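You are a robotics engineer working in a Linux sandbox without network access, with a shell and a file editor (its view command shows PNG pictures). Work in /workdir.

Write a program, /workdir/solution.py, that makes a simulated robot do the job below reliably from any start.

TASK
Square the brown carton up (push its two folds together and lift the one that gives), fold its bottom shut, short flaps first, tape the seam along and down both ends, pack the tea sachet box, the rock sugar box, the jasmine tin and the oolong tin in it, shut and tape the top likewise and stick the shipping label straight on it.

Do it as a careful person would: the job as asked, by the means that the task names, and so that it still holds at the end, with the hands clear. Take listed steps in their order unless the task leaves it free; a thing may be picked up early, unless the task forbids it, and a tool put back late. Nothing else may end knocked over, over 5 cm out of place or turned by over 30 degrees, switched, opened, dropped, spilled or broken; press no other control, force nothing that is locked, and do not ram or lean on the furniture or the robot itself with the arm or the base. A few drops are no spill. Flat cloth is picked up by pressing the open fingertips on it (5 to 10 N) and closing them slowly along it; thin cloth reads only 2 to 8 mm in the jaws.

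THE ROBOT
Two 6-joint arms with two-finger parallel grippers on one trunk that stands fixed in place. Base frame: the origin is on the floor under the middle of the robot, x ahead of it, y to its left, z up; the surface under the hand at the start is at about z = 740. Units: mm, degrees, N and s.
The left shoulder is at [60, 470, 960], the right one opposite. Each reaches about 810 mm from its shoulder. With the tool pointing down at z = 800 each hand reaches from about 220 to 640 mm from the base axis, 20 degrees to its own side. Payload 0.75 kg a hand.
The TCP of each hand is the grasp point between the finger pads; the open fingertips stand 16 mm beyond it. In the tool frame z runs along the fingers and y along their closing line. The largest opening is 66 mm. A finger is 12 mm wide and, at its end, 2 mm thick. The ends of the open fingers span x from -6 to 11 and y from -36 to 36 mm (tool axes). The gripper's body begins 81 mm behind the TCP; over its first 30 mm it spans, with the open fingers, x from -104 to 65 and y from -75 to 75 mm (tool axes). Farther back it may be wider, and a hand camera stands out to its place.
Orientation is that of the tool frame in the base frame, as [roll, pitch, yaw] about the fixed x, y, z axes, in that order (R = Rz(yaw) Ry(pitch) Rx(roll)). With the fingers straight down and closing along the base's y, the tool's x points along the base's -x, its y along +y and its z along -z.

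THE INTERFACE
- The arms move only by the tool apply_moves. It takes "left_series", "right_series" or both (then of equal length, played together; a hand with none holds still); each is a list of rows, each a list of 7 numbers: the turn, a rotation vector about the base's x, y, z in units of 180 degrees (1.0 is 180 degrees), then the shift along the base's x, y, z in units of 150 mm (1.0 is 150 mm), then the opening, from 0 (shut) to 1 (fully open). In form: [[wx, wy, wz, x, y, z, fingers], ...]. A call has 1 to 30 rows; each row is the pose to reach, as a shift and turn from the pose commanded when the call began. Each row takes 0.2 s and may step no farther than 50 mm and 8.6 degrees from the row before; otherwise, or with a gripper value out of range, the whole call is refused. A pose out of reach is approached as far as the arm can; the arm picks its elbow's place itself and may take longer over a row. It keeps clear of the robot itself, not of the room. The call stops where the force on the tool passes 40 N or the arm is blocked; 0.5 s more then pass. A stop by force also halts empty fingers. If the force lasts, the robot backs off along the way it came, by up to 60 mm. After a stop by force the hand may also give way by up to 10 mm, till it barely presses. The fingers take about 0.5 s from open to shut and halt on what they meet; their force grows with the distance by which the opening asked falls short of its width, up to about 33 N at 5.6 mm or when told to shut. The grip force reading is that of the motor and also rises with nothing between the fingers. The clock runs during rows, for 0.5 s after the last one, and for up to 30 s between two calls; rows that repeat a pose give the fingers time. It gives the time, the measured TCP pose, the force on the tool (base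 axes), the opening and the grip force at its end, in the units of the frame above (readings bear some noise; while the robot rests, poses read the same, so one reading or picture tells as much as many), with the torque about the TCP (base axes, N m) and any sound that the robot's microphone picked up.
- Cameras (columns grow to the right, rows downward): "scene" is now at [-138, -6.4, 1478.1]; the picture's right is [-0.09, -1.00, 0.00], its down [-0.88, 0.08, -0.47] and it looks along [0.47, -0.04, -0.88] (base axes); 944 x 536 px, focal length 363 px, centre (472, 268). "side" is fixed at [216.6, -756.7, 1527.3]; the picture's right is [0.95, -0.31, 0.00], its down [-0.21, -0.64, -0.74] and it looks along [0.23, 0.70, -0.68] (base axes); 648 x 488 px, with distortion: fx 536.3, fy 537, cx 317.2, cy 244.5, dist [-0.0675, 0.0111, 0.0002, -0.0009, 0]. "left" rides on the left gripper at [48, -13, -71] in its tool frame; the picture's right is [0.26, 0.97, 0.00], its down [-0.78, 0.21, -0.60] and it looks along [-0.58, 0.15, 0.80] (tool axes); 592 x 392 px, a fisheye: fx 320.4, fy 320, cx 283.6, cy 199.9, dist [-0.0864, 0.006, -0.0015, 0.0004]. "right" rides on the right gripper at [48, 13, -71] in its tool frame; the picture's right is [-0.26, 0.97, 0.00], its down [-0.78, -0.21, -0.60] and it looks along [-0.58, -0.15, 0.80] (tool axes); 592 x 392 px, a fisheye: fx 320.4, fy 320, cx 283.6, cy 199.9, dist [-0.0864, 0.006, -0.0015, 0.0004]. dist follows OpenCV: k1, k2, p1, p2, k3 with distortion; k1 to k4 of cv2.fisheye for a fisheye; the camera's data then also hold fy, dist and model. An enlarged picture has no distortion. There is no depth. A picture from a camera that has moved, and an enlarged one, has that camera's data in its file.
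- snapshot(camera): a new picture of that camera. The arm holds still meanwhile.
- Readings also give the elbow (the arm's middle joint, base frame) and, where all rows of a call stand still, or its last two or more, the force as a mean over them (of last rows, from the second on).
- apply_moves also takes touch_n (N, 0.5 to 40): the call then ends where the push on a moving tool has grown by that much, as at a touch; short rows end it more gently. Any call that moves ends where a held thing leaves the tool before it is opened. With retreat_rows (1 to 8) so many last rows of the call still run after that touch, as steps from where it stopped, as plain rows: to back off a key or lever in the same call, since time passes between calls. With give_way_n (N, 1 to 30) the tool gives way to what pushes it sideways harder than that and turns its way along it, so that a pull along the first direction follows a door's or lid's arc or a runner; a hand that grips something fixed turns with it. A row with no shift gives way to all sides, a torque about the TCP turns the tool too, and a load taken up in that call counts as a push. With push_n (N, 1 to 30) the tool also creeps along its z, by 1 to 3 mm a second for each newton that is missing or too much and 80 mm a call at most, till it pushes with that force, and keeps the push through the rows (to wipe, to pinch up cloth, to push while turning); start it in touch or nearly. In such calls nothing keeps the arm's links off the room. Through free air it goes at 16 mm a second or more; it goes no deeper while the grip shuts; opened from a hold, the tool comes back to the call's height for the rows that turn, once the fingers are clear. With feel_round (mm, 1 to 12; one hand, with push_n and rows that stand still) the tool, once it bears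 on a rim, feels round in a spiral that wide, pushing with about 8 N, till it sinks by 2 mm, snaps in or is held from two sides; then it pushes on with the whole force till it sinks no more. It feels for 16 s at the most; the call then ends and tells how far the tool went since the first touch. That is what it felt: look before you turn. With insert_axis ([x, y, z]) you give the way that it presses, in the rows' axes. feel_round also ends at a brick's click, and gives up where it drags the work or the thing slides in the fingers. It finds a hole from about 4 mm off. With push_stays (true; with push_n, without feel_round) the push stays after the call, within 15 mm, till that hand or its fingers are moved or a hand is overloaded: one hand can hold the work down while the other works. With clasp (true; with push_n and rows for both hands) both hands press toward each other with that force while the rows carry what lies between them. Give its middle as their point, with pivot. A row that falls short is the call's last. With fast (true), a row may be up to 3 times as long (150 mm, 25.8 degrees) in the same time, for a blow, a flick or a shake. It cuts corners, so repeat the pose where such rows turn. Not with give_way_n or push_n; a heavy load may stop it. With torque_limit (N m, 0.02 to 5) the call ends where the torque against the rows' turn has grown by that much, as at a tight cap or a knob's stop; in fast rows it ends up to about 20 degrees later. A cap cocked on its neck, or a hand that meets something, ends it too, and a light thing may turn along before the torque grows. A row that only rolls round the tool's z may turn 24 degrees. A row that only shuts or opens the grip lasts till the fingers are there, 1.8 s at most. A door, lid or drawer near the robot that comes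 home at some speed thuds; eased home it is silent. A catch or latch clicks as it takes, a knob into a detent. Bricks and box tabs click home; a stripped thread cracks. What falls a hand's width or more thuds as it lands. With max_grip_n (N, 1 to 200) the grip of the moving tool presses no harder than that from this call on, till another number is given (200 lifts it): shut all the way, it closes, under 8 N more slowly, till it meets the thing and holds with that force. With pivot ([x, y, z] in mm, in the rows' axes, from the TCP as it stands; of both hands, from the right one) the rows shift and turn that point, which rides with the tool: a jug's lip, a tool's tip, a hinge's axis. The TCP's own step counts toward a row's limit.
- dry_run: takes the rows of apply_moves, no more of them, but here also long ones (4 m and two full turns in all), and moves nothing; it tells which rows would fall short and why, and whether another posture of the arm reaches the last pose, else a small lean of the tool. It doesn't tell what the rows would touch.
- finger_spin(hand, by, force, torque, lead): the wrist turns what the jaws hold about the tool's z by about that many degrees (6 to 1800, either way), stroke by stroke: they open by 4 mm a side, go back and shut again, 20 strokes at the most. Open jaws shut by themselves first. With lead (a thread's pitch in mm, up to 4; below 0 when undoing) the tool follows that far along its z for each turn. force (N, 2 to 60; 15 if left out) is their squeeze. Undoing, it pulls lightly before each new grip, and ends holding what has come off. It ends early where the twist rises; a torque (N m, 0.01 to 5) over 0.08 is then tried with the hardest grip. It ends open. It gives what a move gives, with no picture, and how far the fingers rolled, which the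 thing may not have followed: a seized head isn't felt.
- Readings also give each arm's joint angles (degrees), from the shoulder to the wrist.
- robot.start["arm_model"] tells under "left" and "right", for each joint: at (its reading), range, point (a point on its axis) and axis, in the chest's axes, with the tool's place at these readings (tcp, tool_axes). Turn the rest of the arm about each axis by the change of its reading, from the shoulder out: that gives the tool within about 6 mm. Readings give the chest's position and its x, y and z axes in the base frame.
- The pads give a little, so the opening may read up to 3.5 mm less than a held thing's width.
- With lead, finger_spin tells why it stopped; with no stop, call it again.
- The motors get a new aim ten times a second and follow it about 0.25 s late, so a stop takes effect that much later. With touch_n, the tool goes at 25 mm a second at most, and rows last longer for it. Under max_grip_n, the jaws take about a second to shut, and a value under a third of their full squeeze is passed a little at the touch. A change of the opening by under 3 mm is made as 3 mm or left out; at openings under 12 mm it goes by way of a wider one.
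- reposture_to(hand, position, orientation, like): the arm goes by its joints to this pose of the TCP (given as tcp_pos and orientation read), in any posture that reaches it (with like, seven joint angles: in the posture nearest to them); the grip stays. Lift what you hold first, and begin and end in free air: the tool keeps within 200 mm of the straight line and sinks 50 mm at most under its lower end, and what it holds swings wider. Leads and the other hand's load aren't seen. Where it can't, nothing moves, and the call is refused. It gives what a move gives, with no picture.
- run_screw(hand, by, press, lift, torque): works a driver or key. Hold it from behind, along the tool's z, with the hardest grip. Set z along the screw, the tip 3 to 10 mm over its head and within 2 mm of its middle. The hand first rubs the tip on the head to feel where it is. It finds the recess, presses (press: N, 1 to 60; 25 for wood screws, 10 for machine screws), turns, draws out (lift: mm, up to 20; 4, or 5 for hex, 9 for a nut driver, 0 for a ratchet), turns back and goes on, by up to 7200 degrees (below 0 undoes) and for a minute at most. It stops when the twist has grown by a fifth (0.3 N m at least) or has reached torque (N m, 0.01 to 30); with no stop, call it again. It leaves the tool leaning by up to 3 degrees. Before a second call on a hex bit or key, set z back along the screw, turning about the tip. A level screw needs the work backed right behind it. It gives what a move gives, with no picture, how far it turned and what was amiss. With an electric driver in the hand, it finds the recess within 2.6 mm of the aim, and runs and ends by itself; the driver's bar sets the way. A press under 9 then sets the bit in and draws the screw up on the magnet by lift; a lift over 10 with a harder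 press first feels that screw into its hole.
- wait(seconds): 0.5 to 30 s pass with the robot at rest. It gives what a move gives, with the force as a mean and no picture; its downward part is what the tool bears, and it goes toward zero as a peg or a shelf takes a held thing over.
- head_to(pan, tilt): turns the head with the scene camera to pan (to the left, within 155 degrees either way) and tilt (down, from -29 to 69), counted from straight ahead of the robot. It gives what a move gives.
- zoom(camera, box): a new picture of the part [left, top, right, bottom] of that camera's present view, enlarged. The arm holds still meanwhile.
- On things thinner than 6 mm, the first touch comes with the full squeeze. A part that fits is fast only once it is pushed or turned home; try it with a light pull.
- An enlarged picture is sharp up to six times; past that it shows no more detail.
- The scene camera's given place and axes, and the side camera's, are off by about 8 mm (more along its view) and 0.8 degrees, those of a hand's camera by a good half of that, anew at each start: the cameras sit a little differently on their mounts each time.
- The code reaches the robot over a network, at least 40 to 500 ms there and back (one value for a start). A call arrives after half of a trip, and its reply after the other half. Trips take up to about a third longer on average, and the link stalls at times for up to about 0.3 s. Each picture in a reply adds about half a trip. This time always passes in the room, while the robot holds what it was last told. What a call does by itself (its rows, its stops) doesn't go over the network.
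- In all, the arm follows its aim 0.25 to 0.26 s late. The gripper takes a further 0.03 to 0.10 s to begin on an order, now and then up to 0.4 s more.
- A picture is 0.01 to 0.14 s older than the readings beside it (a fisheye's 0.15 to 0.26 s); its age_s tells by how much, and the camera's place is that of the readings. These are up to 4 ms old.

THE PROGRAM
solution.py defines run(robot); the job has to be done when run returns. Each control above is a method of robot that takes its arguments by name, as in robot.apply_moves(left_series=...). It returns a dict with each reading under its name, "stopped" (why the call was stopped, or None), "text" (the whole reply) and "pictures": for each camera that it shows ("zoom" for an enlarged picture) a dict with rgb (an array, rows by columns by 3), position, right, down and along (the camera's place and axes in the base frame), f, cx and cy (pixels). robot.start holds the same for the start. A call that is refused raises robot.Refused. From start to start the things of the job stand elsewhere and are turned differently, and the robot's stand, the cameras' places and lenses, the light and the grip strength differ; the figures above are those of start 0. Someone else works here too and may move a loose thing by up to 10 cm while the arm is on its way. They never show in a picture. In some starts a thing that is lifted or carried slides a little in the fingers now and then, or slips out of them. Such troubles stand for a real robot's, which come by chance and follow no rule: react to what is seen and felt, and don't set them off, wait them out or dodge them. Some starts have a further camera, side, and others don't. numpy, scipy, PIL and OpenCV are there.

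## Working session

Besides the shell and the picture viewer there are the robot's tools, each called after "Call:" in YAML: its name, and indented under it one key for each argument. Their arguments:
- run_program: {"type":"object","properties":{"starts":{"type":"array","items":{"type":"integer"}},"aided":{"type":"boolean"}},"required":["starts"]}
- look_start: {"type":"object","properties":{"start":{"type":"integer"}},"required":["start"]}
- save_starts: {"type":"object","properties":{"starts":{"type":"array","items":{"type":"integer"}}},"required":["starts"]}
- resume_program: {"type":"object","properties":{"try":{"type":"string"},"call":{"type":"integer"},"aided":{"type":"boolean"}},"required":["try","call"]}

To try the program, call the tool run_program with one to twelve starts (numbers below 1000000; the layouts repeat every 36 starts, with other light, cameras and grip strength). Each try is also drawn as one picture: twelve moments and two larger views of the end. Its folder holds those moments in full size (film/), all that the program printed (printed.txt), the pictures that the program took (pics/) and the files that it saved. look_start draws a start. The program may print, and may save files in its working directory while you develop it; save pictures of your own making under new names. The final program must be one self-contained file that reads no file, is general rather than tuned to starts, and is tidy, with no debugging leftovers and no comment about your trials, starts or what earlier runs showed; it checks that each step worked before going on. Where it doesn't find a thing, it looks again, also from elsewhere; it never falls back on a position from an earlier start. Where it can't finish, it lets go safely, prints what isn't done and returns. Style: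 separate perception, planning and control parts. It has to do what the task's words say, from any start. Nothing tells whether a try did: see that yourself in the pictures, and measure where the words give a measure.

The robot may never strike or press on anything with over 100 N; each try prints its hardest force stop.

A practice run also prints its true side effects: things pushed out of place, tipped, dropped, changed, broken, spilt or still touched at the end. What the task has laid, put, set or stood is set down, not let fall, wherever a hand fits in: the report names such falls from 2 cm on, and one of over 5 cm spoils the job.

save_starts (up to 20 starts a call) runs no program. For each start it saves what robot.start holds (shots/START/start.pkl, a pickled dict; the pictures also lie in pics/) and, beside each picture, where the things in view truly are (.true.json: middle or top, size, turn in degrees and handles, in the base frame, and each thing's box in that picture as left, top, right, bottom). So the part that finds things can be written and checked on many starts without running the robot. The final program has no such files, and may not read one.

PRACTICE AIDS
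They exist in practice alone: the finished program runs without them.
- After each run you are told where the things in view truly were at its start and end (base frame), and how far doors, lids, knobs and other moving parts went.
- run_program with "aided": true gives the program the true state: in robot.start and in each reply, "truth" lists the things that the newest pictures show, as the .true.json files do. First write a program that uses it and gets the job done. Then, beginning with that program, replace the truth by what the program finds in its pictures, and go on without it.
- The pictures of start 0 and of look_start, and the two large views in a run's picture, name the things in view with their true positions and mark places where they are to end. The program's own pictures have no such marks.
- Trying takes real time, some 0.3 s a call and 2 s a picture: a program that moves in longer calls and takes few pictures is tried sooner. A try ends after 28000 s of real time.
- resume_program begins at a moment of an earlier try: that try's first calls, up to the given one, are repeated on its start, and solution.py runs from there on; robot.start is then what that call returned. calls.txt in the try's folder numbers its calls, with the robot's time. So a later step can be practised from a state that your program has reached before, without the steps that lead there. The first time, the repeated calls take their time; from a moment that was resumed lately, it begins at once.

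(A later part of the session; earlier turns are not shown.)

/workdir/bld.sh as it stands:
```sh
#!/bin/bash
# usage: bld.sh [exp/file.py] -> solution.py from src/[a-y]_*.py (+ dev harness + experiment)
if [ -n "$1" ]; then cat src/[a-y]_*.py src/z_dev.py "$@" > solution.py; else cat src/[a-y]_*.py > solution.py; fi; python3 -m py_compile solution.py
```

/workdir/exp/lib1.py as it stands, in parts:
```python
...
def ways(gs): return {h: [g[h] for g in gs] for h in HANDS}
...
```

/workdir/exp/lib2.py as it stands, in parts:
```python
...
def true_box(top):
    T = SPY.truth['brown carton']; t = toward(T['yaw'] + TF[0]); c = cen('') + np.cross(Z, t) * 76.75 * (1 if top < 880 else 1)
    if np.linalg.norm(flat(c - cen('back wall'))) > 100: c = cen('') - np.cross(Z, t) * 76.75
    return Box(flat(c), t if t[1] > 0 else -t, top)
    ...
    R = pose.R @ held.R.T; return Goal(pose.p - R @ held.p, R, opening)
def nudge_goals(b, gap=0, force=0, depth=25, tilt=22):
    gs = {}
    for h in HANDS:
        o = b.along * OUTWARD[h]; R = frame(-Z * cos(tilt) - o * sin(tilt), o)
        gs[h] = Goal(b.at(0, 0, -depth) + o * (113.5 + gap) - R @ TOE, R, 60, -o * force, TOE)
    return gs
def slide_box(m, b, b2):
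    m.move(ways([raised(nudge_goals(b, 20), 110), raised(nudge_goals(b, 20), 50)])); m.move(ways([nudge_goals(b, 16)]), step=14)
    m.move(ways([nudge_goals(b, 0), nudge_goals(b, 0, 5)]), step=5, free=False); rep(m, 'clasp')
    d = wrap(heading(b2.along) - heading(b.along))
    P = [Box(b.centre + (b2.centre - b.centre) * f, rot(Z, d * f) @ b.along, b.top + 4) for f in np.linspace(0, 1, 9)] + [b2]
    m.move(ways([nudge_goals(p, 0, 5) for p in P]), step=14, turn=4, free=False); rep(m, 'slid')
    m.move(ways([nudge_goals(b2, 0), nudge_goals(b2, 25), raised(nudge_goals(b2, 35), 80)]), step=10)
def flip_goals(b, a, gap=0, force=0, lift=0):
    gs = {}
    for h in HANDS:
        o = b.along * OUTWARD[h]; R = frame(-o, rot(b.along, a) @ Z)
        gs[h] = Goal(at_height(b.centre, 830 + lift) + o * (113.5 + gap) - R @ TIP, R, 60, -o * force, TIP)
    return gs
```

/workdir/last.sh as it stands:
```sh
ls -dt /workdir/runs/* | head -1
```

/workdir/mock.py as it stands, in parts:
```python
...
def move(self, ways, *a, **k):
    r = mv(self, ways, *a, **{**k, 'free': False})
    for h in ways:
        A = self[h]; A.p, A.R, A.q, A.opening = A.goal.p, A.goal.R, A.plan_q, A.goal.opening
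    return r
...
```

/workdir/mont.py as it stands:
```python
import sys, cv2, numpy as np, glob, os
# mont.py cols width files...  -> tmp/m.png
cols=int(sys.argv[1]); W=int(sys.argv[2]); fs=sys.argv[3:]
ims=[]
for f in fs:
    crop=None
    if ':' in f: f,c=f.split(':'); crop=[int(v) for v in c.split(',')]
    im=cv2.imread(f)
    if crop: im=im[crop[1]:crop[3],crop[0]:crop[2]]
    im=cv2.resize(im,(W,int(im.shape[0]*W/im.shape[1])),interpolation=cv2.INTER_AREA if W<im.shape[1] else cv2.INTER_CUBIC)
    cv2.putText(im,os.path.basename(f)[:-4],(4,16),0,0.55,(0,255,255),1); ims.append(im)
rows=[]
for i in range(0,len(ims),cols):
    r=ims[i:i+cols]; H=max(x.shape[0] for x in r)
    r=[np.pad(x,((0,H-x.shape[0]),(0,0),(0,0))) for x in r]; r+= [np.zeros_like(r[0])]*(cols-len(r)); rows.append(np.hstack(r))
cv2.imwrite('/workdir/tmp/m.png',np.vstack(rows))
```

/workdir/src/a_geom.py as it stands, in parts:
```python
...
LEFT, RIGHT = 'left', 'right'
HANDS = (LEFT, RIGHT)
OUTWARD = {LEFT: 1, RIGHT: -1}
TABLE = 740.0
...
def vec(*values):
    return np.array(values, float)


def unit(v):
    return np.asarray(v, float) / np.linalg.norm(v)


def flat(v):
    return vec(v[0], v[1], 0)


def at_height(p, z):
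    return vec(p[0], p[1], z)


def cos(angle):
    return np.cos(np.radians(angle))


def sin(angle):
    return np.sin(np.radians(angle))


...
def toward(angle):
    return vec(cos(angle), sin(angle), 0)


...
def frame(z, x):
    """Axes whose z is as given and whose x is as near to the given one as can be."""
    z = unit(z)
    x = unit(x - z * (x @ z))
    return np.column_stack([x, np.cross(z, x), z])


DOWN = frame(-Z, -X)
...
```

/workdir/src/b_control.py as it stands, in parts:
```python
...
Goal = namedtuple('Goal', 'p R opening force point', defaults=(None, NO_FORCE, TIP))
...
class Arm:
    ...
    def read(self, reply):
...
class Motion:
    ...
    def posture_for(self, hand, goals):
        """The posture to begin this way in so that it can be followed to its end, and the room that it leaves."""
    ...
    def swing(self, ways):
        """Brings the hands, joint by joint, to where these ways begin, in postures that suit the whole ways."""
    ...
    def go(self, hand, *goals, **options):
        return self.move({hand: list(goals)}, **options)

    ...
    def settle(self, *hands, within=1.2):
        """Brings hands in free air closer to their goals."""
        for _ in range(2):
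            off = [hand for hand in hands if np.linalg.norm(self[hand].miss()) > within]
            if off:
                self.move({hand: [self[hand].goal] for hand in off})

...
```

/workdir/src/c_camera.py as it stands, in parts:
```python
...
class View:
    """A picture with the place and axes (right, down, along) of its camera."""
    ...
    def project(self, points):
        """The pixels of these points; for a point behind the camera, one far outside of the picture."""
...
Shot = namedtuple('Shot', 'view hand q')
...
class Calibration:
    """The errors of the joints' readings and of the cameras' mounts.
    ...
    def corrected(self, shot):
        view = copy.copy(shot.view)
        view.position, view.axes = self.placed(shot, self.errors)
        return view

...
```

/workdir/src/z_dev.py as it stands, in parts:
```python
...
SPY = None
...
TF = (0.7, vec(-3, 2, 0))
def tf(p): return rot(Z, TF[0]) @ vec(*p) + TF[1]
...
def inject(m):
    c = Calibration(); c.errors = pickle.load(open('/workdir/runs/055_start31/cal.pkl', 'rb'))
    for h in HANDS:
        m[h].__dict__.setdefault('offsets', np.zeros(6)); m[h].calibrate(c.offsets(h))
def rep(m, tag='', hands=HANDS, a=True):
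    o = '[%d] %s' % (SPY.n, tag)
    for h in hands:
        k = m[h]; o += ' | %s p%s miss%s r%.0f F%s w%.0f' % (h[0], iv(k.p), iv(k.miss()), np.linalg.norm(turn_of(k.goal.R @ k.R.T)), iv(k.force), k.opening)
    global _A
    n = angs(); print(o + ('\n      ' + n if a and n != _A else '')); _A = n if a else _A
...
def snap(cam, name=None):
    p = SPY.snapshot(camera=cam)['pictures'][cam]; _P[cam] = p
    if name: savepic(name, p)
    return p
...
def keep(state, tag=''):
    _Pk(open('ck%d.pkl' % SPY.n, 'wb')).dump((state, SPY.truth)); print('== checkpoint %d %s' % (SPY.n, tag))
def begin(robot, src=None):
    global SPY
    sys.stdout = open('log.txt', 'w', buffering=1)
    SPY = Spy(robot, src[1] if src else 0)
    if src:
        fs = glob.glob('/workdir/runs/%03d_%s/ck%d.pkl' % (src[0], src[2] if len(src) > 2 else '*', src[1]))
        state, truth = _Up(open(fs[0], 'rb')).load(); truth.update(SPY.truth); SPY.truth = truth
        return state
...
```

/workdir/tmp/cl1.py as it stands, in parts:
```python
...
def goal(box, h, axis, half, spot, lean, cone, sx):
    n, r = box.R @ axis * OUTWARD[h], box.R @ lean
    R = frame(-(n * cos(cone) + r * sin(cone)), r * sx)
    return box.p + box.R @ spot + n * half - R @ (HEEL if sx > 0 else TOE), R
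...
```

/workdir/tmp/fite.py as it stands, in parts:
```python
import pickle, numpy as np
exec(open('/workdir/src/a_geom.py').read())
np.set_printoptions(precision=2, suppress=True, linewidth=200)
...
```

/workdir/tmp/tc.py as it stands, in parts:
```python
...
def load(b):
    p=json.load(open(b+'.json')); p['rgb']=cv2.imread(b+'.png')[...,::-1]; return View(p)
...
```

```bash
cd /workdir; sed -i 's/m.move(ways(\[raised(nudge_goals(b, 20), 110), raised(nudge_goals(b, 20), 50)\]))/m.move(ways([raised(nudge_goals(b, 20), 70), raised(nudge_goals(b, 20), 50)]))/; s/depth=25, tilt=22/depth=25, tilt=16/' exp/lib2.py; sed -i '/if MOCK: print(m\[h\].plan_q, q)/d' exp/h7.py; ./bld.sh exp/lib1.py exp/lib2.py exp/h7.py && OMP_NUM_THREADS=1 python3 mock.py 31 -v 2>&1 | tail -12
```

```text
    ~~~~~~~~~^^^^^^^^^^
  File "solution.py", line 810, in slide_box
    m.move(ways([raised(nudge_goals(b, 20), 70), raised(nudge_goals(b, 20), 50)])); m.move(ways([nudge_goals(b, 16)]), step=14)
    ~~~~~~^^^^^^^^^^^^^^^^^^^^^^^^^^^^^^^^^^^^^^^^^^^^^^^^^^^^^^^^^^^^^^^^^^^^^^^^
  File "/workdir/mock.py", line 33, in move
    r = mv(self, ways, *a, **{**k, 'free': False})
  File "solution.py", line 300, in move
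    plans = {hand: self[hand].plan(goals) for hand, goals in self.cut(ways, step, turn).items()}
                   ~~~~~~~~~~~~~~~^^^^^^^
  File "solution.py", line 246, in plan
    raise Unreachable(f'the {self.hand} arm cannot reach {np.round(goal.p)}')
<run_path>.Unreachable: the right arm cannot reach [466. -84. 978.]
```

```bash
cd /workdir; sed -i 's/depth=25, tilt=16/depth=25, tilt=7/' exp/lib2.py; ./bld.sh exp/lib1.py exp/lib2.py exp/h7.py && OMP_NUM_THREADS=1 python3 mock.py 31 -v 2>&1 | tail -6
```

```text
  File "solution.py", line 300, in move
    plans = {hand: self[hand].plan(goals) for hand, goals in self.cut(ways, step, turn).items()}
                   ~~~~~~~~~~~~~~~^^^^^^^
  File "solution.py", line 246, in plan
    raise Unreachable(f'the {self.hand} arm cannot reach {np.round(goal.p)}')
<run_path>.Unreachable: the right arm cannot reach [465. -82. 979.]
```

```bash
cd /workdir; sed -i 's/depth=25, tilt=7/depth=25, tilt=3/; s/raised(nudge_goals(b, 20), 70), raised(nudge_goals(b, 20), 50)/raised(nudge_goals(b, 14), 60), raised(nudge_goals(b, 14), 45)/; s/nudge_goals(b, 16)/nudge_goals(b, 14)/' exp/lib2.py; ./bld.sh exp/lib1.py exp/lib2.py exp/h7.py && OMP_NUM_THREADS=1 python3 mock.py 31 -v 2>&1 | tail -6
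```

```text
== checkpoint 244 
  mock clasp ('l', array([65., 20., 93., -2., 65., 31.])) ('r', array([  45.,   46.,   46.,    3.,   88., -100.]))
  mock slid ('l', array([ 53.,  25.,  84.,   2.,  68., -38.])) ('r', array([ 48.,  17.,  97.,   2.,  64., -43.]))
  mock turned ('l', array([ 50.,  16.,  83.,   2.,  79., -40.])) ('r', array([ 44.,   7.,  94.,   2.,  76., -46.]))
== checkpoint 251 
mock ok: calls 30 rows 300
```

Call:
resume_program:
  try: "068_start31"
  call: 221
  aided: true

```text
start 31: the program ran to its end; ended at 499 s after 33 calls; force stops 0; side effects: none; picture: runs/069_start31/film.png
truly, at the start (base frame, mm): brown carton middle [386.0, -51.0, 742.0], turned -97.0 degrees; tea sachet box middle [402.0, 186.0, 761.0], turned 145.0 degrees; brown carton inside top [342.0, -46.0, 818.0], turned -97.0 degrees; rock sugar box middle [474.0, 331.0, 758.0], turned 97.0 degrees; jasmine tin middle [388.0, 337.0, 761.0], turned 116.0 degrees; oolong tin middle [539.0, 159.0, 761.0], turned 124.0 degrees; shipping label middle [653.0, -323.0, 815.0], turned -103.0 degrees; brown carton back bottom flap middle [280.0, -189.0, 751.0], turned to 0.0 degrees (shut 90.0, open 0.0); brown carton back wall middle [368.0, -200.0, 751.0], turned to 178.0 degrees (shut 90.0, open 0.0); brown carton front bottom flap middle [298.0, -40.0, 742.0], turned to 0.0 degrees (shut 90.0, open 0.0); brown carton left bottom flap middle [306.0, -6.0, 748.0], turned to 0.0 degrees (shut 90.0, open 0.0); brown carton left wall middle [390.0, -16.0, 748.0], turned to 2.0 degrees (shut 90.0, open 0.0); brown carton back top flap middle [456.0, -211.0, 751.0], turned to 0.0 degrees (shut 90.0, open 0.0); brown carton front top flap middle [474.0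, -62.0, 742.0], turned to 0.0 degrees (shut 90.0, open 0.0); brown carton left top flap middle [475.0, -26.0, 748.0], turned to 0.0 degrees (shut 90.0, open 0.0); red tape gun middle [429.0, -392.0, 769.0], turned -9.0 degrees
truly, at the end (base frame, mm): brown carton middle [271.0, -32.0, 866.0], turned -89.0 degrees; tea sachet box middle [402.0, 186.0, 761.0], turned 145.0 degrees; brown carton inside top [347.0, -31.0, 911.0], turned -89.0 degrees; rock sugar box middle [474.0, 331.0, 758.0], turned 97.0 degrees; jasmine tin middle [388.0, 337.0, 761.0], turned 116.0 degrees; oolong tin middle [539.0, 159.0, 761.0], turned 124.0 degrees; shipping label middle [653.0, -323.0, 815.0], turned -103.0 degrees; brown carton right bottom flap middle [349.0, -107.0, 913.0], turned to 90.4 degrees (shut 90.0, open 0.0); brown carton left bottom flap middle [345.0, 40.0, 910.0], turned to 94.1 degrees (shut 90.0, open 0.0); brown carton right wall middle [349.0, -145.0, 866.0], turned to 88.3 degrees (shut 90.0, open 0.0); brown carton left wall middle [346.0, 79.0, 866.0], turned to 88.3 degrees (shut 90.0, open 0.0); brown carton front bottom flap middle [309.0, -32.0, 917.0], turned to 90.4 degrees (shut 90.0, open 0.0); brown carton back bottom flap middle [386.0, -35.0, 917.0], turned to 90.3 degrees (shut 90.0, open 0.0); brown carton right top flap middle [349.0, -145.0, 781.0], turned to 0.2 degrees (shut 90.0, open 0.0); brown carton back wall middle [424.0, -34.0, 866.0], turned to 91.7 degrees (shut 90.0, open 0.0); brown carton left top flap middle [346.0, 79.0, 781.0], turned to 0.0 degrees (shut 90.0, open 0.0)
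truly, parts that move: brown carton back bottom flap turns from 90 (shut) to 0 (open) degrees: 0 at the start, 0 to 90.4 on the way, 90.3 at the end; brown carton back wall turns from 90 (shut) to 0 (open) degrees: 178 at the start, 91.7 to 178 on the way, 91.7 at the end; brown carton front bottom flap turns from 90 (shut) to 0 (open) degrees: 0 at the start, 0 to 90.5 on the way, 90.4 at the end; brown carton left bottom flap turns from 90 (shut) to 0 (open) degrees: 0 at the start, 0 to 94.2 on the way, 94.1 at the end; brown carton left wall turns from 90 (shut) to 0 (open) degrees: 2 at the start, 2 to 88.3 on the way, 88.3 at the end; brown carton back top flap turns from 90 (shut) to 0 (open) degrees: 0 at the start, -2.1 to 0.6 on the way, 0.6 at the end; brown carton front top flap turns from 90 (shut) to 0 (open) degrees: 0 at the start, 0 to 5 on the way, 4.8 at the end; brown carton left top flap turns from 90 (shut) to 0 (open) degrees: 0 at the start, 0 to 0 on the way, 0 at the end
```

```bash
cd /workdir; d=$(./last.sh); cat $d/log.txt | cut -c1-260; python3 mont.py 3 520 $d/a0.png $d/a1.png $d/a2.png:250,50,700,500
```

```text
[230] over roller (-348,-345,-58) axis t22 z2 F (-3,2,-5) held (59,-15,-7) (2,2,-1) LF (2,-0,-0)  
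   !! [231] STOP stopped in row 15 (right hand): the held thing left the tool; the commanded pose is now the measured one
[232] down roller (-349,-369,-150) axis t0 z57 F (2,-3,0) held (140,49,107) (-34,-56,-24) LF (1,-0,-0)  
{'name': 'red tape gun', 'centre': [502.0, -393.0, 769.0], 'size': [307.0, 125.0, 58.0], 'yaw': -105.0, 'tilt': 0, 'foot_top_z': [740.0, 798.0], 'handles': [[509.0, -298.0, 769.0]]}
{'name': 'red tape gun', 'centre': [502.0, -393.0, 769.0], 'size': [307.0, 125.0, 58.0], 'yaw': -105.0, 'tilt': 0, 'foot_top_z': [740.0, 798.0], 'handles': [[509.0, -298.0, 769.0]]}
== checkpoint 247 
[251] clasp | l p(251,68,910) miss(0,1,-0) r0 F(-12,12,-0) w60 | r p(452,-75,903) miss(-4,6,7) r1 F(15,-1,1) w60
      BBF:90 BW:92 FBF:90 FTF:4 LBF:94 LTF:0 LW:88 RBF:91 RW:88 (307,-71,867) y-35 t90
[252] slid | l p(345,95,910) miss(-5,-4,-1) r0 F(-1,12,3) w60 | r p(347,-153,902) miss(-7,2,8) r0 F(3,-9,12) w60
      BBF:90 BW:92 FBF:90 FTF:5 LBF:94 LTF:0 LW:88 RBF:90 RW:88 (271,-32,867) y-89 t90
[254] turned | l p(342,126,989) miss(-2,-1,1) r0 F(-0,-1,-3) w60 | r p(340,-186,979) miss(-0,1,11) r1 F(0,0,-2) w60
      BBF:90 BW:92 FBF:90 LBF:94 LTF:0 LW:88 RBF:90 RTF:0 RW:88 (271,-32,866) y-89 t90
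== checkpoint 254 
```

View /workdir/tmp/m.png

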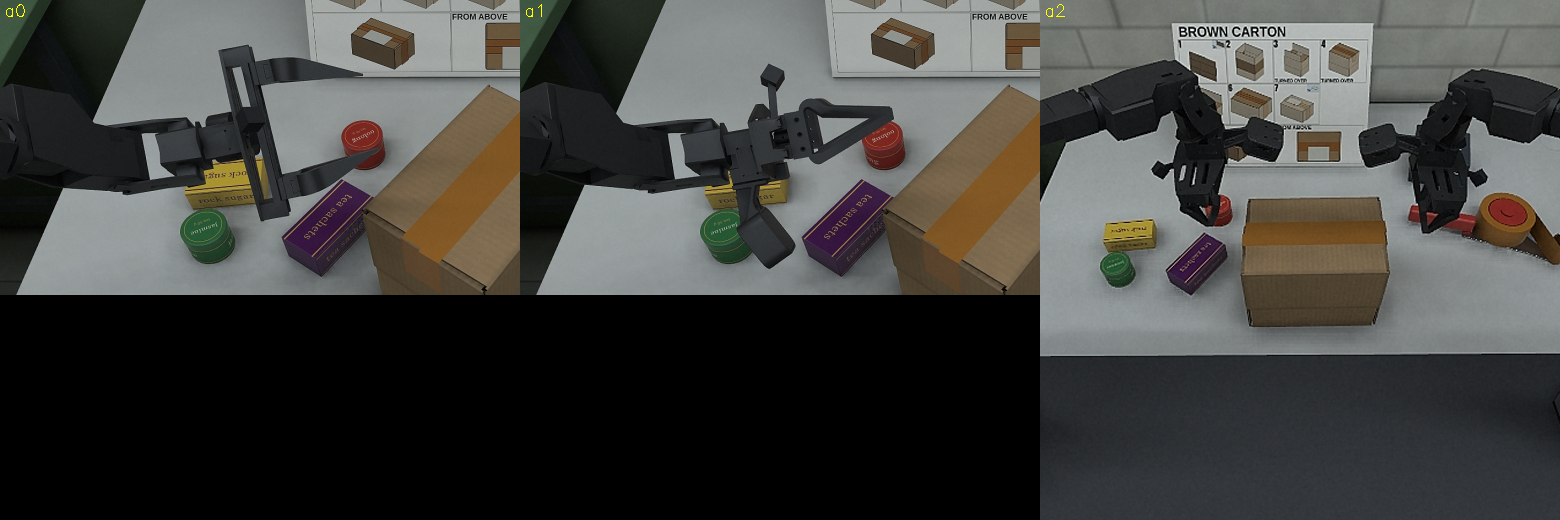

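```bash
cd /workdir; ls runs/069_start31/film runs/069_start31/pics; grep -n "" runs/069_start31/calls.txt | sed -n 222,240p | cut -c1-200; python3 mont.py 4 400 $(ls runs/069_start31/film/* | head -8)
```

```text
runs/069_start31/film:
00_389s.png
01_410s.png
02_419s.png
03_444s.png
04_453s.png
05_457s.png
06_457s.png
07_468s.png
08_473s.png
09_481s.png
10_499s.png
11_499s.png

runs/069_start31/pics:
273_zoom.json
273_zoom.png
274_scene.json
274_scene.png
285_scene.json
285_scene.png
287_scene.json
287_scene.png
292_scene.json
292_scene.png
293_zoom.json
293_zoom.png
296_scene.json
296_scene.png
297_zoom.json
297_zoom.png
300_scene.json
300_scene.png
307_scene.json
307_scene.png
222:222 419.3 s snapshot
223:223 422.1 s apply_moves
224:224 427.7 s apply_moves
225:225 433.2 s apply_moves
226:226 438.6 s apply_moves
227:227 444.1 s apply_moves
228:228 447.4 s apply_moves
229:229 448.3 s apply_moves
230:230 449.2 s apply_moves
231:231 453.0 s apply_moves
232:232 453.1 s snapshot
233:233 456.9 s apply_moves
234:234 457.0 s snapshot
235:235 461.1 s reposture_to
236:236 462.1 s apply_moves
237:237 466.6 s apply_moves
238:238 467.7 s wait
239:239 467.8 s snapshot
240:240 468.0 s zoom
```

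View /workdir/tmp/m.png

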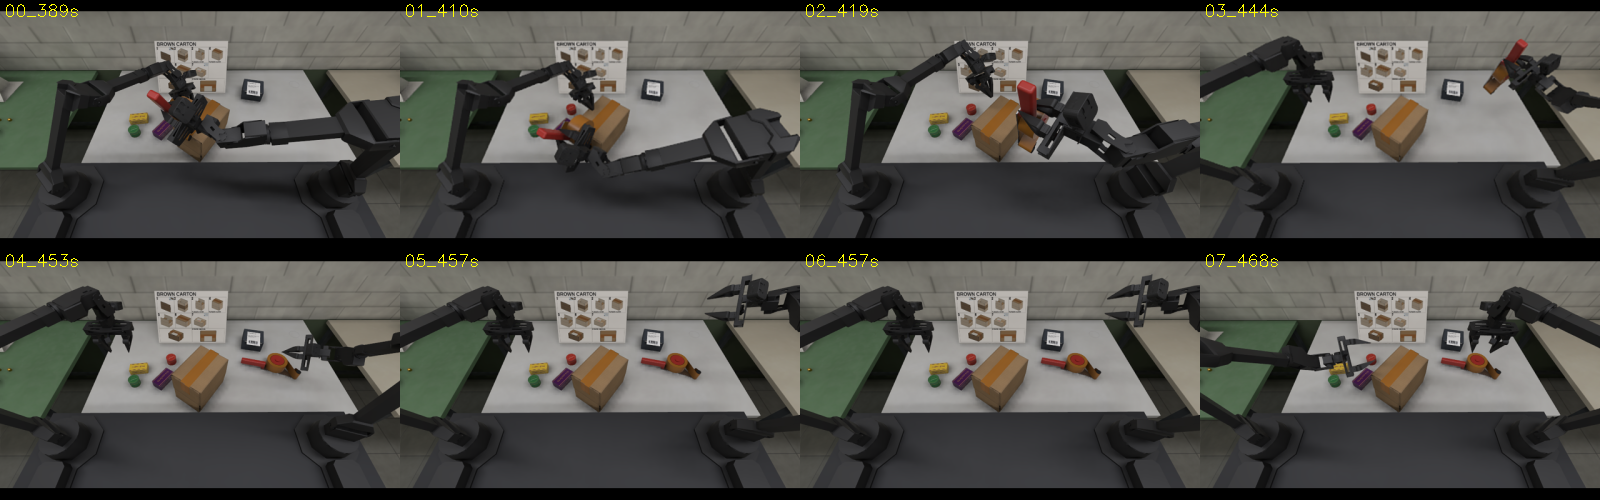

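```bash
cd /workdir; cat tmp/tc.py | head -30; cat > tmp/hg.py <<'E'
import sys, pickle, json, cv2, numpy as np
exec(open('/workdir/src/a_geom.py').read()); exec(open('/workdir/src/c_camera.py').read())
d='/workdir/runs/069_start31/'
cal=Calibration(); cal.errors=pickle.load(open('/workdir/runs/055_start31/cal.pkl','rb'))
outs=[]
for n,ax in (('a0',1),('a1',0)):
    j=json.load(open(d+n+'.json')); j['rgb']=cv2.imread(d+n+'.png')
    v=cal.corrected(Shot(View(j),None,None)); told,p,R=pickle.load(open(d+n+'.pkl','rb'))
    k=4; zs=np.arange(-200,30,1/k); us=np.arange(-130,130,1/k)
    P=p+zs[None,:,None]*R[:,2]+us[:,None,None]*R[:,ax]
    px=v.project(P).astype(np.float32); im=cv2.remap(v.rgb,px[...,0],px[...,1],cv2.INTER_CUBIC)
    im=np.clip(255*(im/255.)**0.55,0,255).astype(np.uint8)
    for z in range(-200,30,20):
        x=int((z+200)*k); cv2.line(im,(x,0),(x,im.shape[0]),(0,0,255) if z==0 else (0,160,0),1); cv2.putText(im,str(z),(x+2,12),0,.45,(255,0,0),1)
    for u in range(-120,130,20):
        y=int((u+130)*k); cv2.line(im,(0,y),(im.shape[1],y),(0,0,255) if u==0 else (0,160,0),1); cv2.putText(im,str(u),(2,y-2),0,.45,(255,0,0),1)
    outs.append(im); print(n, R.T@unit(p-v.position))
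cv2.imwrite('/workdir/tmp/m.png',np.hstack(outs))
E
OMP_NUM_THREADS=1 python3 tmp/hg.py
```

```text
import pickle, json, time, sys
for f in ('a_geom','c_camera'): exec(open('/workdir/src/%s.py'%f).read())
np.set_printoptions(precision=2, suppress=True, linewidth=200)
def load(b):
    p=json.load(open(b+'.json')); p['rgb']=cv2.imread(b+'.png')[...,::-1]; return View(p)
def tiperr(e,f,data):
    return np.array([np.linalg.norm(arm_chain(h,q+e[Calibration.JOINTS[h]])[2]-arm_chain(h,q+f[Calibration.JOINTS[h]])[2]) for h,k,q,*_ in data])
if __name__=='__main__':
  for s in (31,0,5):
    D='/workdir/runs/055_start%d'%s; data,truth=pickle.load(open(D+'/data.pkl','rb')); out=[]
    for ks in (range(0,14),range(14,20),range(20,26),range(0,4)):
        t0=time.time(); c=Calibration(); c.add(Shot(load(D+'/zoom'),None,None)); c.add(Shot(load(D+'/scene'),None,None))
        for h,k,q,*_ in data:
            if k in ks: c.add(Shot(load(D+'/%s%02d'%(h,k)),h,q))
        t1=time.time(); d=c.solve(); out.append(c.errors); e=tiperr(out[0],c.errors,data)
        print(s,ks,len(c.pairs),'doubt %.1f t %.1f %.1f'%(d,t1-t0,time.time()-t1),'tip diff %.1f max %.1f'%(e.mean(),e.max()),'\n    ',c.errors[:12],c.errors[24:])
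    pickle.dump(out[0],open(D+'/cal.pkl','wb'))
a0 [-0.99954244  0.01902169  0.02351774]
a1 [-0.02297678 -0.99973428 -0.00185641]
```

View /workdir/tmp/m.png

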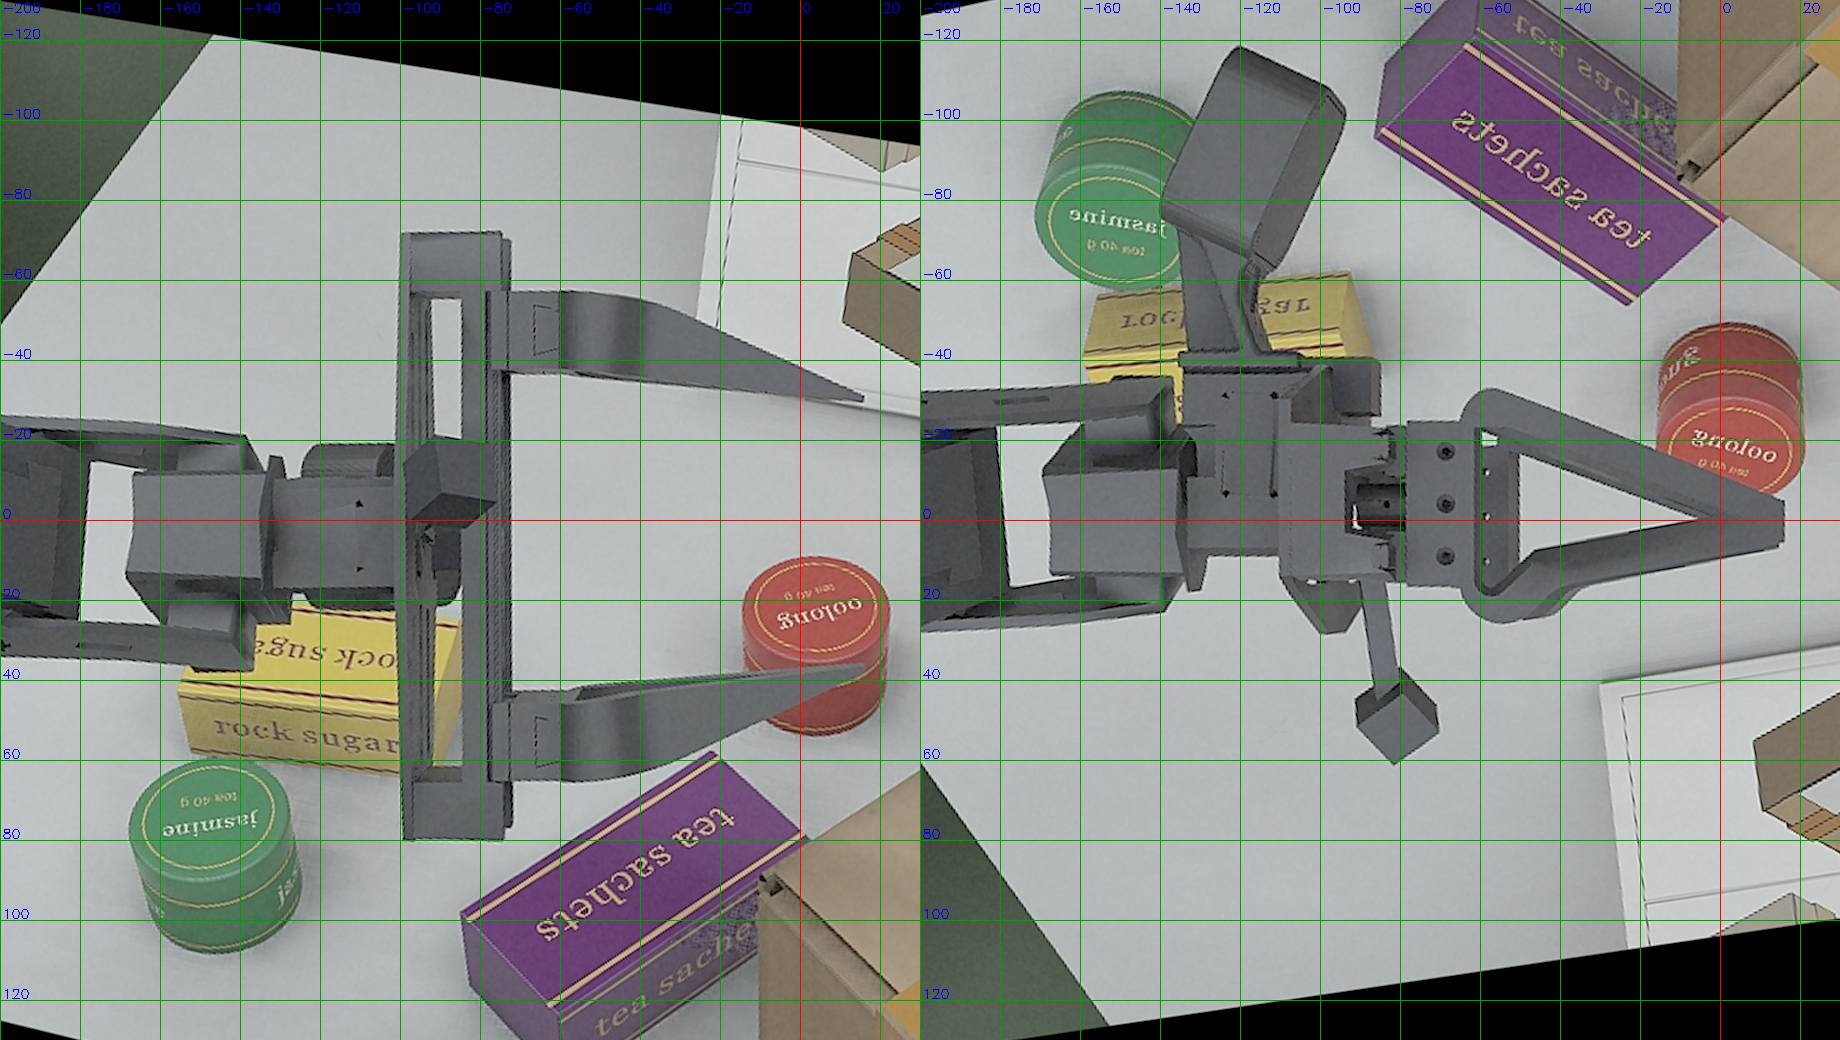

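```bash
cd /workdir
python3 - <<'E'
import pickle
st=pickle.load(open('/workdir/shots/31/start.pkl','rb'))
import json
for f in ('scene','side'):
  for t in json.load(open('/workdir/shots/31/pics/000_%s.true.json'%f)):
    if 'inside' in t['name'] or 'tin' in t['name'] or 'label' in t['name'] or 'sachet' in t['name']: print(t)
  break
E
python3 mont.py 1 900 start0/pics/000_scene.png:330,0,700,200
```

```text
Traceback (most recent call last):
  File "<stdin>", line 6, in <module>
TypeError: string indices must be integers, not 'str'
```

```bash
cd /workdir; python3 - <<'E'
import json
j=json.load(open('/workdir/shots/31/pics/000_scene.true.json')); print(j.keys())
for k,v in j.items():
    if isinstance(v,list):
        for t in v:
            if any(w in t['name'] for w in ('inside','tin','label','sachet')): print(t)
    else: print(k,str(v)[:400])
E
```

```text
dict_keys(['time_s', 'things'])
time_s 0.0
{'name': 'tea sachet box', 'centre': [402.0, 186.0, 761.0], 'size': [110.0, 55.0, 42.0], 'yaw': 145.0, 'tilt': 0, 'foot_top_z': [740.0, 782.0], 'box': [340, 216, 394, 271]}
{'name': 'brown carton inside', 'top': [342.0, -46.0, 818.0], 'size': [208.0, 138.0], 'yaw': -97.0}
{'name': 'jasmine tin', 'centre': [388.0, 337.0, 761.0], 'size': [55.0, 55.0, 42.0], 'yaw': 116.0, 'tilt': 0, 'foot_top_z': [740.0, 782.0], 'box': [281, 236, 314, 268]}
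{'name': 'oolong tin', 'centre': [539.0, 159.0, 761.0], 'size': [55.0, 55.0, 42.0], 'yaw': 124.0, 'tilt': 0, 'foot_top_z': [740.0, 782.0], 'box': [370, 181, 396, 210]}
{'name': 'shipping label', 'centre': [653.0, -323.0, 815.0], 'size': [76.0, 114.0, 0.0], 'yaw': -103.0, 'tilt': 0, 'foot_top_z': [814.0, 816.0], 'box': [563, 119, 594, 154]}
```

```bash
cd /workdir
cat > exp/lib3.py <<'E'
GOODS = {'tea sachet box': (55, 42), 'rock sugar box': (50, 36), 'jasmine tin': (55, 42), 'oolong tin': (55, 42)}
def leaning(x, lean): return frame(-Z * cos(lean) - x * sin(lean), x)
def item(name):
    T = SPY.truth[name]; return flat(tf(T['centre'])), toward(T['yaw'] + TF[0])
def pick(m, name, x, lean=0, h=LEFT):
    c, _ = item(name); p = at_height(c, TABLE + GOODS[name][1] - 4); R = leaning(x, lean)
    m.go(h, Goal(at_height(m[h].goal.p, max(m[h].goal.p[2], 880)), m[h].goal.R, 66), Goal(at_height(p, max(m[h].goal.p[2], 880)), R, 66), Goal(p + Z * 45, R, 66)); m.settle(h)
    m.go(h, Goal(p, R, 66), step=10); rep(m, 'at ' + name, [h], 0)
    m.go(h, Goal(p, R, 0), Goal(p, R, 0), free=False, max_grip_n=12); rep(m, 'shut', [h], 0)
def put(m, name, c, x, lean=0, floor=TABLE, via=850, h=LEFT):
    p = at_height(c, floor + GOODS[name][1] - 4); R = leaning(x, lean); g = m[h].goal
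    m.go(h, g._replace(p=at_height(g.p, via)), Goal(at_height(p, via), R, 0), Goal(p + Z * 50, R, 0)); m.settle(h)
    m.go(h, Goal(p + Z * 2, R, 0), step=10, free=False); rep(m, 'down', [h], 0)
    w = GOODS[name][0] + 9; m.go(h, Goal(p + Z * 2, R, w), Goal(p + Z * 2, R, w), Goal(p + Z * 50, R, w), step=15, max_grip_n=200)
def nearest_way(x, to): return x if x @ to > 0 else -x
def flip(m, b, F=8):
    def G(a, gap=0, force=0, lift=0): return flip_goals(b, a, gap, force, lift)
    A = np.linspace(90, -90, 19); A = A if G(A[0])[LEFT].R[0, 0] > 0 else -A
    carry = [G(A[0], 0, F, 15)] + [G(a, 0, F, 15 + 55 * min(1, 2 * cos(a))) for a in A[1:]] + [G(A[-1], 0, F, 0)]
    return G, A, carry
E
cat > exp/i1.py <<'E'
def run(robot):
    m = begin(robot, (69, 254)); snap('scene')
    m.go(RIGHT, Goal(vec(330, -280, 1020), m[RIGHT].goal.R, 60))
    for name, c in (('tea sachet box', vec(300, 530, 0)), ('rock sugar box', vec(560, 400, 0)), ('jasmine tin', vec(440, 520, 0))):
        x = nearest_way(item(name)[1], toward(150)); pick(m, name, x, 6); put(m, name, c, -X, 6); snap('scene'); print(SPY.truth[name])
    m.go(LEFT, Goal(vec(330, 330, 1020), DOWN, 60)); snap('scene', 'a0'); keep(m)
    b = true_box(919)
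    for dy in (0, 20, 40, 60, 80):
        G, A, carry = flip(m, b._replace(centre=b.centre + Y * dy))
        for h in HANDS:
            try: print(dy, h, m.posture_for(h, [g[h] for g in [G(A[0], 40, 0, 150), G(A[0], 25), G(A[0])] + carry + [G(A[-1], 25), G(A[-1], 40, 0, 150)]]))
            except Trouble as e: print(dy, h, e)
E
./bld.sh exp/lib1.py exp/lib2.py exp/lib3.py exp/i1.py && OMP_NUM_THREADS=1 python3 mock.py 31 2>&1 | tail -20; cat tmp/tp4.py | tail -40
```

```text
{'name': 'tea sachet box', 'centre': [402.0, 186.0, 761.0], 'size': [110.0, 55.0, 42.0], 'yaw': 145.0, 'tilt': 0, 'foot_top_z': [740.0, 782.0]}
{'name': 'rock sugar box', 'centre': [474.0, 331.0, 758.0], 'size': [95.0, 50.0, 36.0], 'yaw': 97.0, 'tilt': 0, 'foot_top_z': [740.0, 776.0]}
{'name': 'jasmine tin', 'centre': [388.0, 337.0, 761.0], 'size': [55.0, 55.0, 42.0], 'yaw': 116.0, 'tilt': 0, 'foot_top_z': [740.0, 782.0]}
== checkpoint 279 
0 left (array([ 24.6,  15.8, 131.5, 112.6,  76.2, 119.9]), np.float64(21.59514730302991))
0 right (array([ 14.5,  16.3, 130.6, 100.8,  83. , 122.5]), np.float64(21.761754931378476))
20 left (array([ 21. ,  14.9, 133.2, 109.6,  78.2, 119.9]), np.float64(21.978007694977805))
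20 right (array([ 18.1,  16.9, 129.3, 103.7,  81. , 122.6]), np.float64(21.43453052152026))
40 left (array([ 17.3,  14.1, 134.6, 106.4,  80.3, 119.9]), np.float64(22.276561414392788))
40 right (array([ 21.5,  17.7, 127.8, 106.5,  79. , 122.8]), np.float64(21.026270931278724))
60 left (array([ 13.4,  13.5, 135.7, 103.1,  82.3, 119.9]), np.float64(22.50160119275042))
60 right (array([ 24.8,  18.7, 126.1, 109.2,  76.9, 123. ]), np.float64(20.528345908177286))
80 left (array([  9.4,  13. , 136.6,  99.6,  84.4, 119.9]), np.float64(22.66457261390908))
80 right (array([ 27.9,  19.7, 124.1, 111.6,  74.9, 123.3]), np.float64(19.932658990753197))
mock ok: calls 25 rows 177
for f in ('a_geom','b_control'): exec(open('/workdir/src/%s.py'%f).read())
np.set_printoptions(precision=0, suppress=True, linewidth=200)
GRASP=frame(-Z,X); GRIP=vec(-58,-17.8,0); RO=GRASP.T@(vec(141.5,-50.5,0)-GRIP)
def axes(t,g): return frame(np.cross(Z,t),-(t*cos(g)+Z*sin(g)))@GRASP
def fine(h,out): return [out[0]]+cut({h:out[0]},{h:out[1:]},12,3)[h]
def path(c,beta,H):
    t=vec(-cos(beta),sin(beta),0)
    return fine(RIGHT,[Goal(c+t*s+Z*(H+z)-axes(t,g)@RO,axes(t,g),0) for s,z,g in [(-150,-60,140),(-125,-60,140),(-125,0,140),(-106,18,90),(-40,12,90),(-15,12,70),(100,12,65),(116,14,50),(128,10,35),(129,0,18),(125.5,-20,20),(125.5,-58,35),(125.5,-58,60),(170,60,60)]])
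def trace(h,P):
    out=[]
    for q in postures(h,P[0].p,P[0].R):
        Q=[q]
        for g in P[1:]:
            q=next_posture(h,g.p,g.R,q)
            if q is None: break
            Q.append(q)
        else: out.append(np.array(Q))
    return out
def room(Qs): return '   --   ' if not Qs else max('%2.0f/%2.0f%s'%(min((Q-JOINT_LOW).min(),(JOINT_HIGH-Q).min()),np.abs(Q[:,4]).min(),'+' if Q[0,4]>0 else '-')+'%3.0f'%Q[:,2].max() for Q in Qs)
if __name__=='__main__':
  for H in (919,846):
    for c in (vec(330,0,0),vec(330,-60,0),vec(355,-60,0),vec(355,0,0),vec(355,50,0),vec(400,0,0),vec(400,-60,0)):
      print(H,c[:2],' | '.join('%d: %s'%(b,room(trace(RIGHT,path(c,b,H)))) for b in (20,30,40,50,60,70,80,90)))
  print('flip')
  for c in (vec(340,50,0),vec(360,0,0),vec(380,30,0)):
    for beta in (90,75,60,45):
      t=vec(-cos(beta),sin(beta),0); o=[]
      for h in HANDS:
        for mid in (Z,-Z):
          P=[]
          for a in np.linspace(-90,90,19):
            R=frame(-t*OUTWARD[h],rot(t,a)@mid); P.append(Goal(c+t*OUTWARD[h]*129+Z*(828+min(70,(90-abs(a))*2)),R,0))
          o.append(room(trace(h,fine(h,P))))
      print(c[:2],beta,o)
```

```bash
cd /workdir; python3 - <<'E'
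s=open('exp/i1.py').read()
s=s[:s.index("    for dy in")]+'''    G, A, carry = flip(m, b)
    whole = [G(A[0], 60, 0, 150), G(A[0], 25), G(A[0])] + carry + [G(A[-1], 25), G(A[-1], 60, 0, 150)]
    m.swing(ways(whole)); rep(m, 'pre')
    m.move(ways([G(A[0], 25, 0, 20), G(A[0], 20)])); m.settle(*HANDS); rep(m, 'low')
    m.move(ways([G(A[0], 0), G(A[0], 0, 8)]), step=5, free=False); rep(m, 'clasp'); snap('scene', 'a1')
    for k in range(0, 20, 5):
        m.move(ways(carry[k:k + 5]), step=14, turn=5, free=False); rep(m, 'carry %d' % k)
        if k == 5: snap('scene', 'a2')
    m.move(ways([G(A[-1], 0), G(A[-1], 25)]), step=6); rep(m, 'let go')
    m.move(ways([G(A[-1], 60, 0, 150)])); m.swing({h: [Goal(vec(330, 330 * OUTWARD[h], 1020), DOWN, 60)] for h in HANDS}); snap('scene', 'a3'); rep(m, 'end'); keep(m)
'''
open('exp/i1.py','w').write(s)
E
./bld.sh exp/lib1.py exp/lib2.py exp/lib3.py exp/i1.py && OMP_NUM_THREADS=1 python3 mock.py 31 -v 2>&1 | tail -12
```

```text
== checkpoint 279 
  mock pre ('l', array([ 21.,  15., 133., 110.,  78., 120.])) ('r', array([ 11.,  16., 131.,  98.,  85., 122.]))
  mock low ('l', array([ 28.,  46., 124., 119.,  85.,  99.])) ('r', array([ 18.,  46., 124., 106.,  87., 100.]))
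  mock clasp ('l', array([ 31.,  46., 122., 122.,  84., 100.])) ('r', array([ 22.,  46., 122., 110.,  86., 101.]))
  mock carry 0 ('l', array([ 31.,  33., 126., 121.,  79.,  68.])) ('r', array([ 22.,  32., 127., 109.,  83.,  69.]))
  mock carry 5 ('l', array([ 31.,  33., 126., 121.,  79.,  18.])) ('r', array([ 22.,  32., 127., 109.,  83.,  19.]))
  mock carry 10 ('l', array([ 31.,  33., 126., 121.,  79., -32.])) ('r', array([ 22.,  32., 127., 109.,  83., -31.]))
  mock carry 15 ('l', array([ 31.,  46., 122., 122.,  84., -80.])) ('r', array([ 22.,  46., 122., 110.,  86., -79.]))
  mock let go ('l', array([ 27.,  46., 124., 118.,  85., -81.])) ('r', array([ 17.,  46., 124., 105.,  87., -80.]))
  mock end ('l', array([ 27., -10., 109.,   0.,  81.,  27.])) ('r', array([ 27., -10., 109.,   0.,  81.,  27.]))
== checkpoint 296 
mock ok: calls 42 rows 367
```

Call:
resume_program:
  try: "069_start31"
  call: 254
  aided: true

```text
start 31: the program ran to its end; ended at 612 s after 55 calls; force stops 0; side effects: none; picture: runs/070_start31/film.png
truly, at the start (base frame, mm): brown carton middle [386.0, -51.0, 742.0], turned -97.0 degrees; tea sachet box middle [402.0, 186.0, 761.0], turned 145.0 degrees; brown carton inside top [342.0, -46.0, 818.0], turned -97.0 degrees; rock sugar box middle [474.0, 331.0, 758.0], turned 97.0 degrees; jasmine tin middle [388.0, 337.0, 761.0], turned 116.0 degrees; oolong tin middle [539.0, 159.0, 761.0], turned 124.0 degrees; shipping label middle [653.0, -323.0, 815.0], turned -103.0 degrees; brown carton back bottom flap middle [280.0, -189.0, 751.0], turned to 0.0 degrees (shut 90.0, open 0.0); brown carton back wall middle [368.0, -200.0, 751.0], turned to 178.0 degrees (shut 90.0, open 0.0); brown carton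 front bottom flap middle [298.0, -40.0, 742.0], turned to 0.0 degrees (shut 90.0, open 0.0); brown carton left bottom flap middle [306.0, -6.0, 748.0], turned to 0.0 degrees (shut 90.0, open 0.0); brown carton left wall middle [390.0, -16.0, 748.0], turned to 2.0 degrees (shut 90.0, open 0.0); brown carton back top flap middle [456.0, -211.0, 751.0], turned to 0.0 degrees (shut 90.0, open 0.0); brown carton front top flap middle [474.0, -62.0, 742.0], turned to 0.0 degrees (shut 90.0, open 0.0); brown carton left top flap middle [475.0, -26.0, 748.0], turned to 0.0 degrees (shut 90.0, open 0.0); red tape gun middle [429.0, -392.0, 769.0], turned -9.0 degrees
truly, at the end (base frame, mm): brown carton middle [424.0, -27.0, 792.0], turned -90.0 degrees; tea sachet box middle [312.0, 526.0, 761.0], turned 180.0 degrees; rock sugar box middle [572.0, 390.0, 758.0], turned 178.0 degrees; jasmine tin middle [453.0, 514.0, 761.0], turned 179.0 degrees; oolong tin middle [539.0, 159.0, 761.0], turned 124.0 degrees; shipping label middle [653.0, -323.0, 815.0], turned -103.0 degrees; brown carton right top flap middle [347.0, -140.0, 877.0], turned to 0.9 degrees (shut 90.0, open 0.0); brown carton left top flap middle [347.0, 82.0, 877.0], turned to 1.5 degrees (shut 90.0, open 0.0); red tape gun middle [410.0, -392.0, 769.0], turned -23.0 degrees; brown carton right wall middle [346.0, -141.0, 792.0], turned to 88.3 degrees (shut 90.0, open 0.0); brown carton left wall middle [347.0, 83.0, 792.0], turned to 88.3 degrees (shut 90.0, open 0.0); brown carton back top flap middle [271.0, -31.0, 881.0], turned to 0.7 degrees (shut 90.0, open 0.0); brown carton front top flap middle [422.0, -27.0, 881.0], turned to 3.3 degrees (shut 90.0, open 0.0); brown carton right bottom flap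 middle [346.0, -103.0, 746.0], turned to 90.0 degrees (shut 90.0, open 0.0); brown carton back wall middle [270.0, -31.0, 792.0], turned to 91.7 degrees (shut 90.0, open 0.0); brown carton left bottom flap middle [348.0, 45.0, 747.0], turned to 91.4 degrees (shut 90.0, open 0.0)
truly, parts that move: brown carton back bottom flap turns from 90 (shut) to 0 (open) degrees: 0 at the start, 0 to 90.3 on the way, 90.2 at the end; brown carton back wall turns from 90 (shut) to 0 (open) degrees: 178 at the start, 91.7 to 178 on the way, 91.7 at the end; brown carton front bottom flap turns from 90 (shut) to 0 (open) degrees: 0 at the start, 0 to 90.4 on the way, 90.3 at the end; brown carton left bottom flap turns from 90 (shut) to 0 (open) degrees: 0 at the start, 0 to 94.2 on the way, 91.4 at the end; brown carton left wall turns from 90 (shut) to 0 (open) degrees: 2 at the start, 2 to 88.3 on the way, 88.3 at the end; brown carton back top flap turns from 90 (shut) to 0 (open) degrees: 0 at the start, 0 to 0.7 on the way, 0.7 at the end; brown carton front top flap turns from 90 (shut) to 0 (open) degrees: 0 at the start, 0 to 5.2 on the way, 3.3 at the end; brown carton left top flap turns from 90 (shut) to 0 (open) degrees: 0 at the start, 0 to 2.4 on the way, 1.5 at the end
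```

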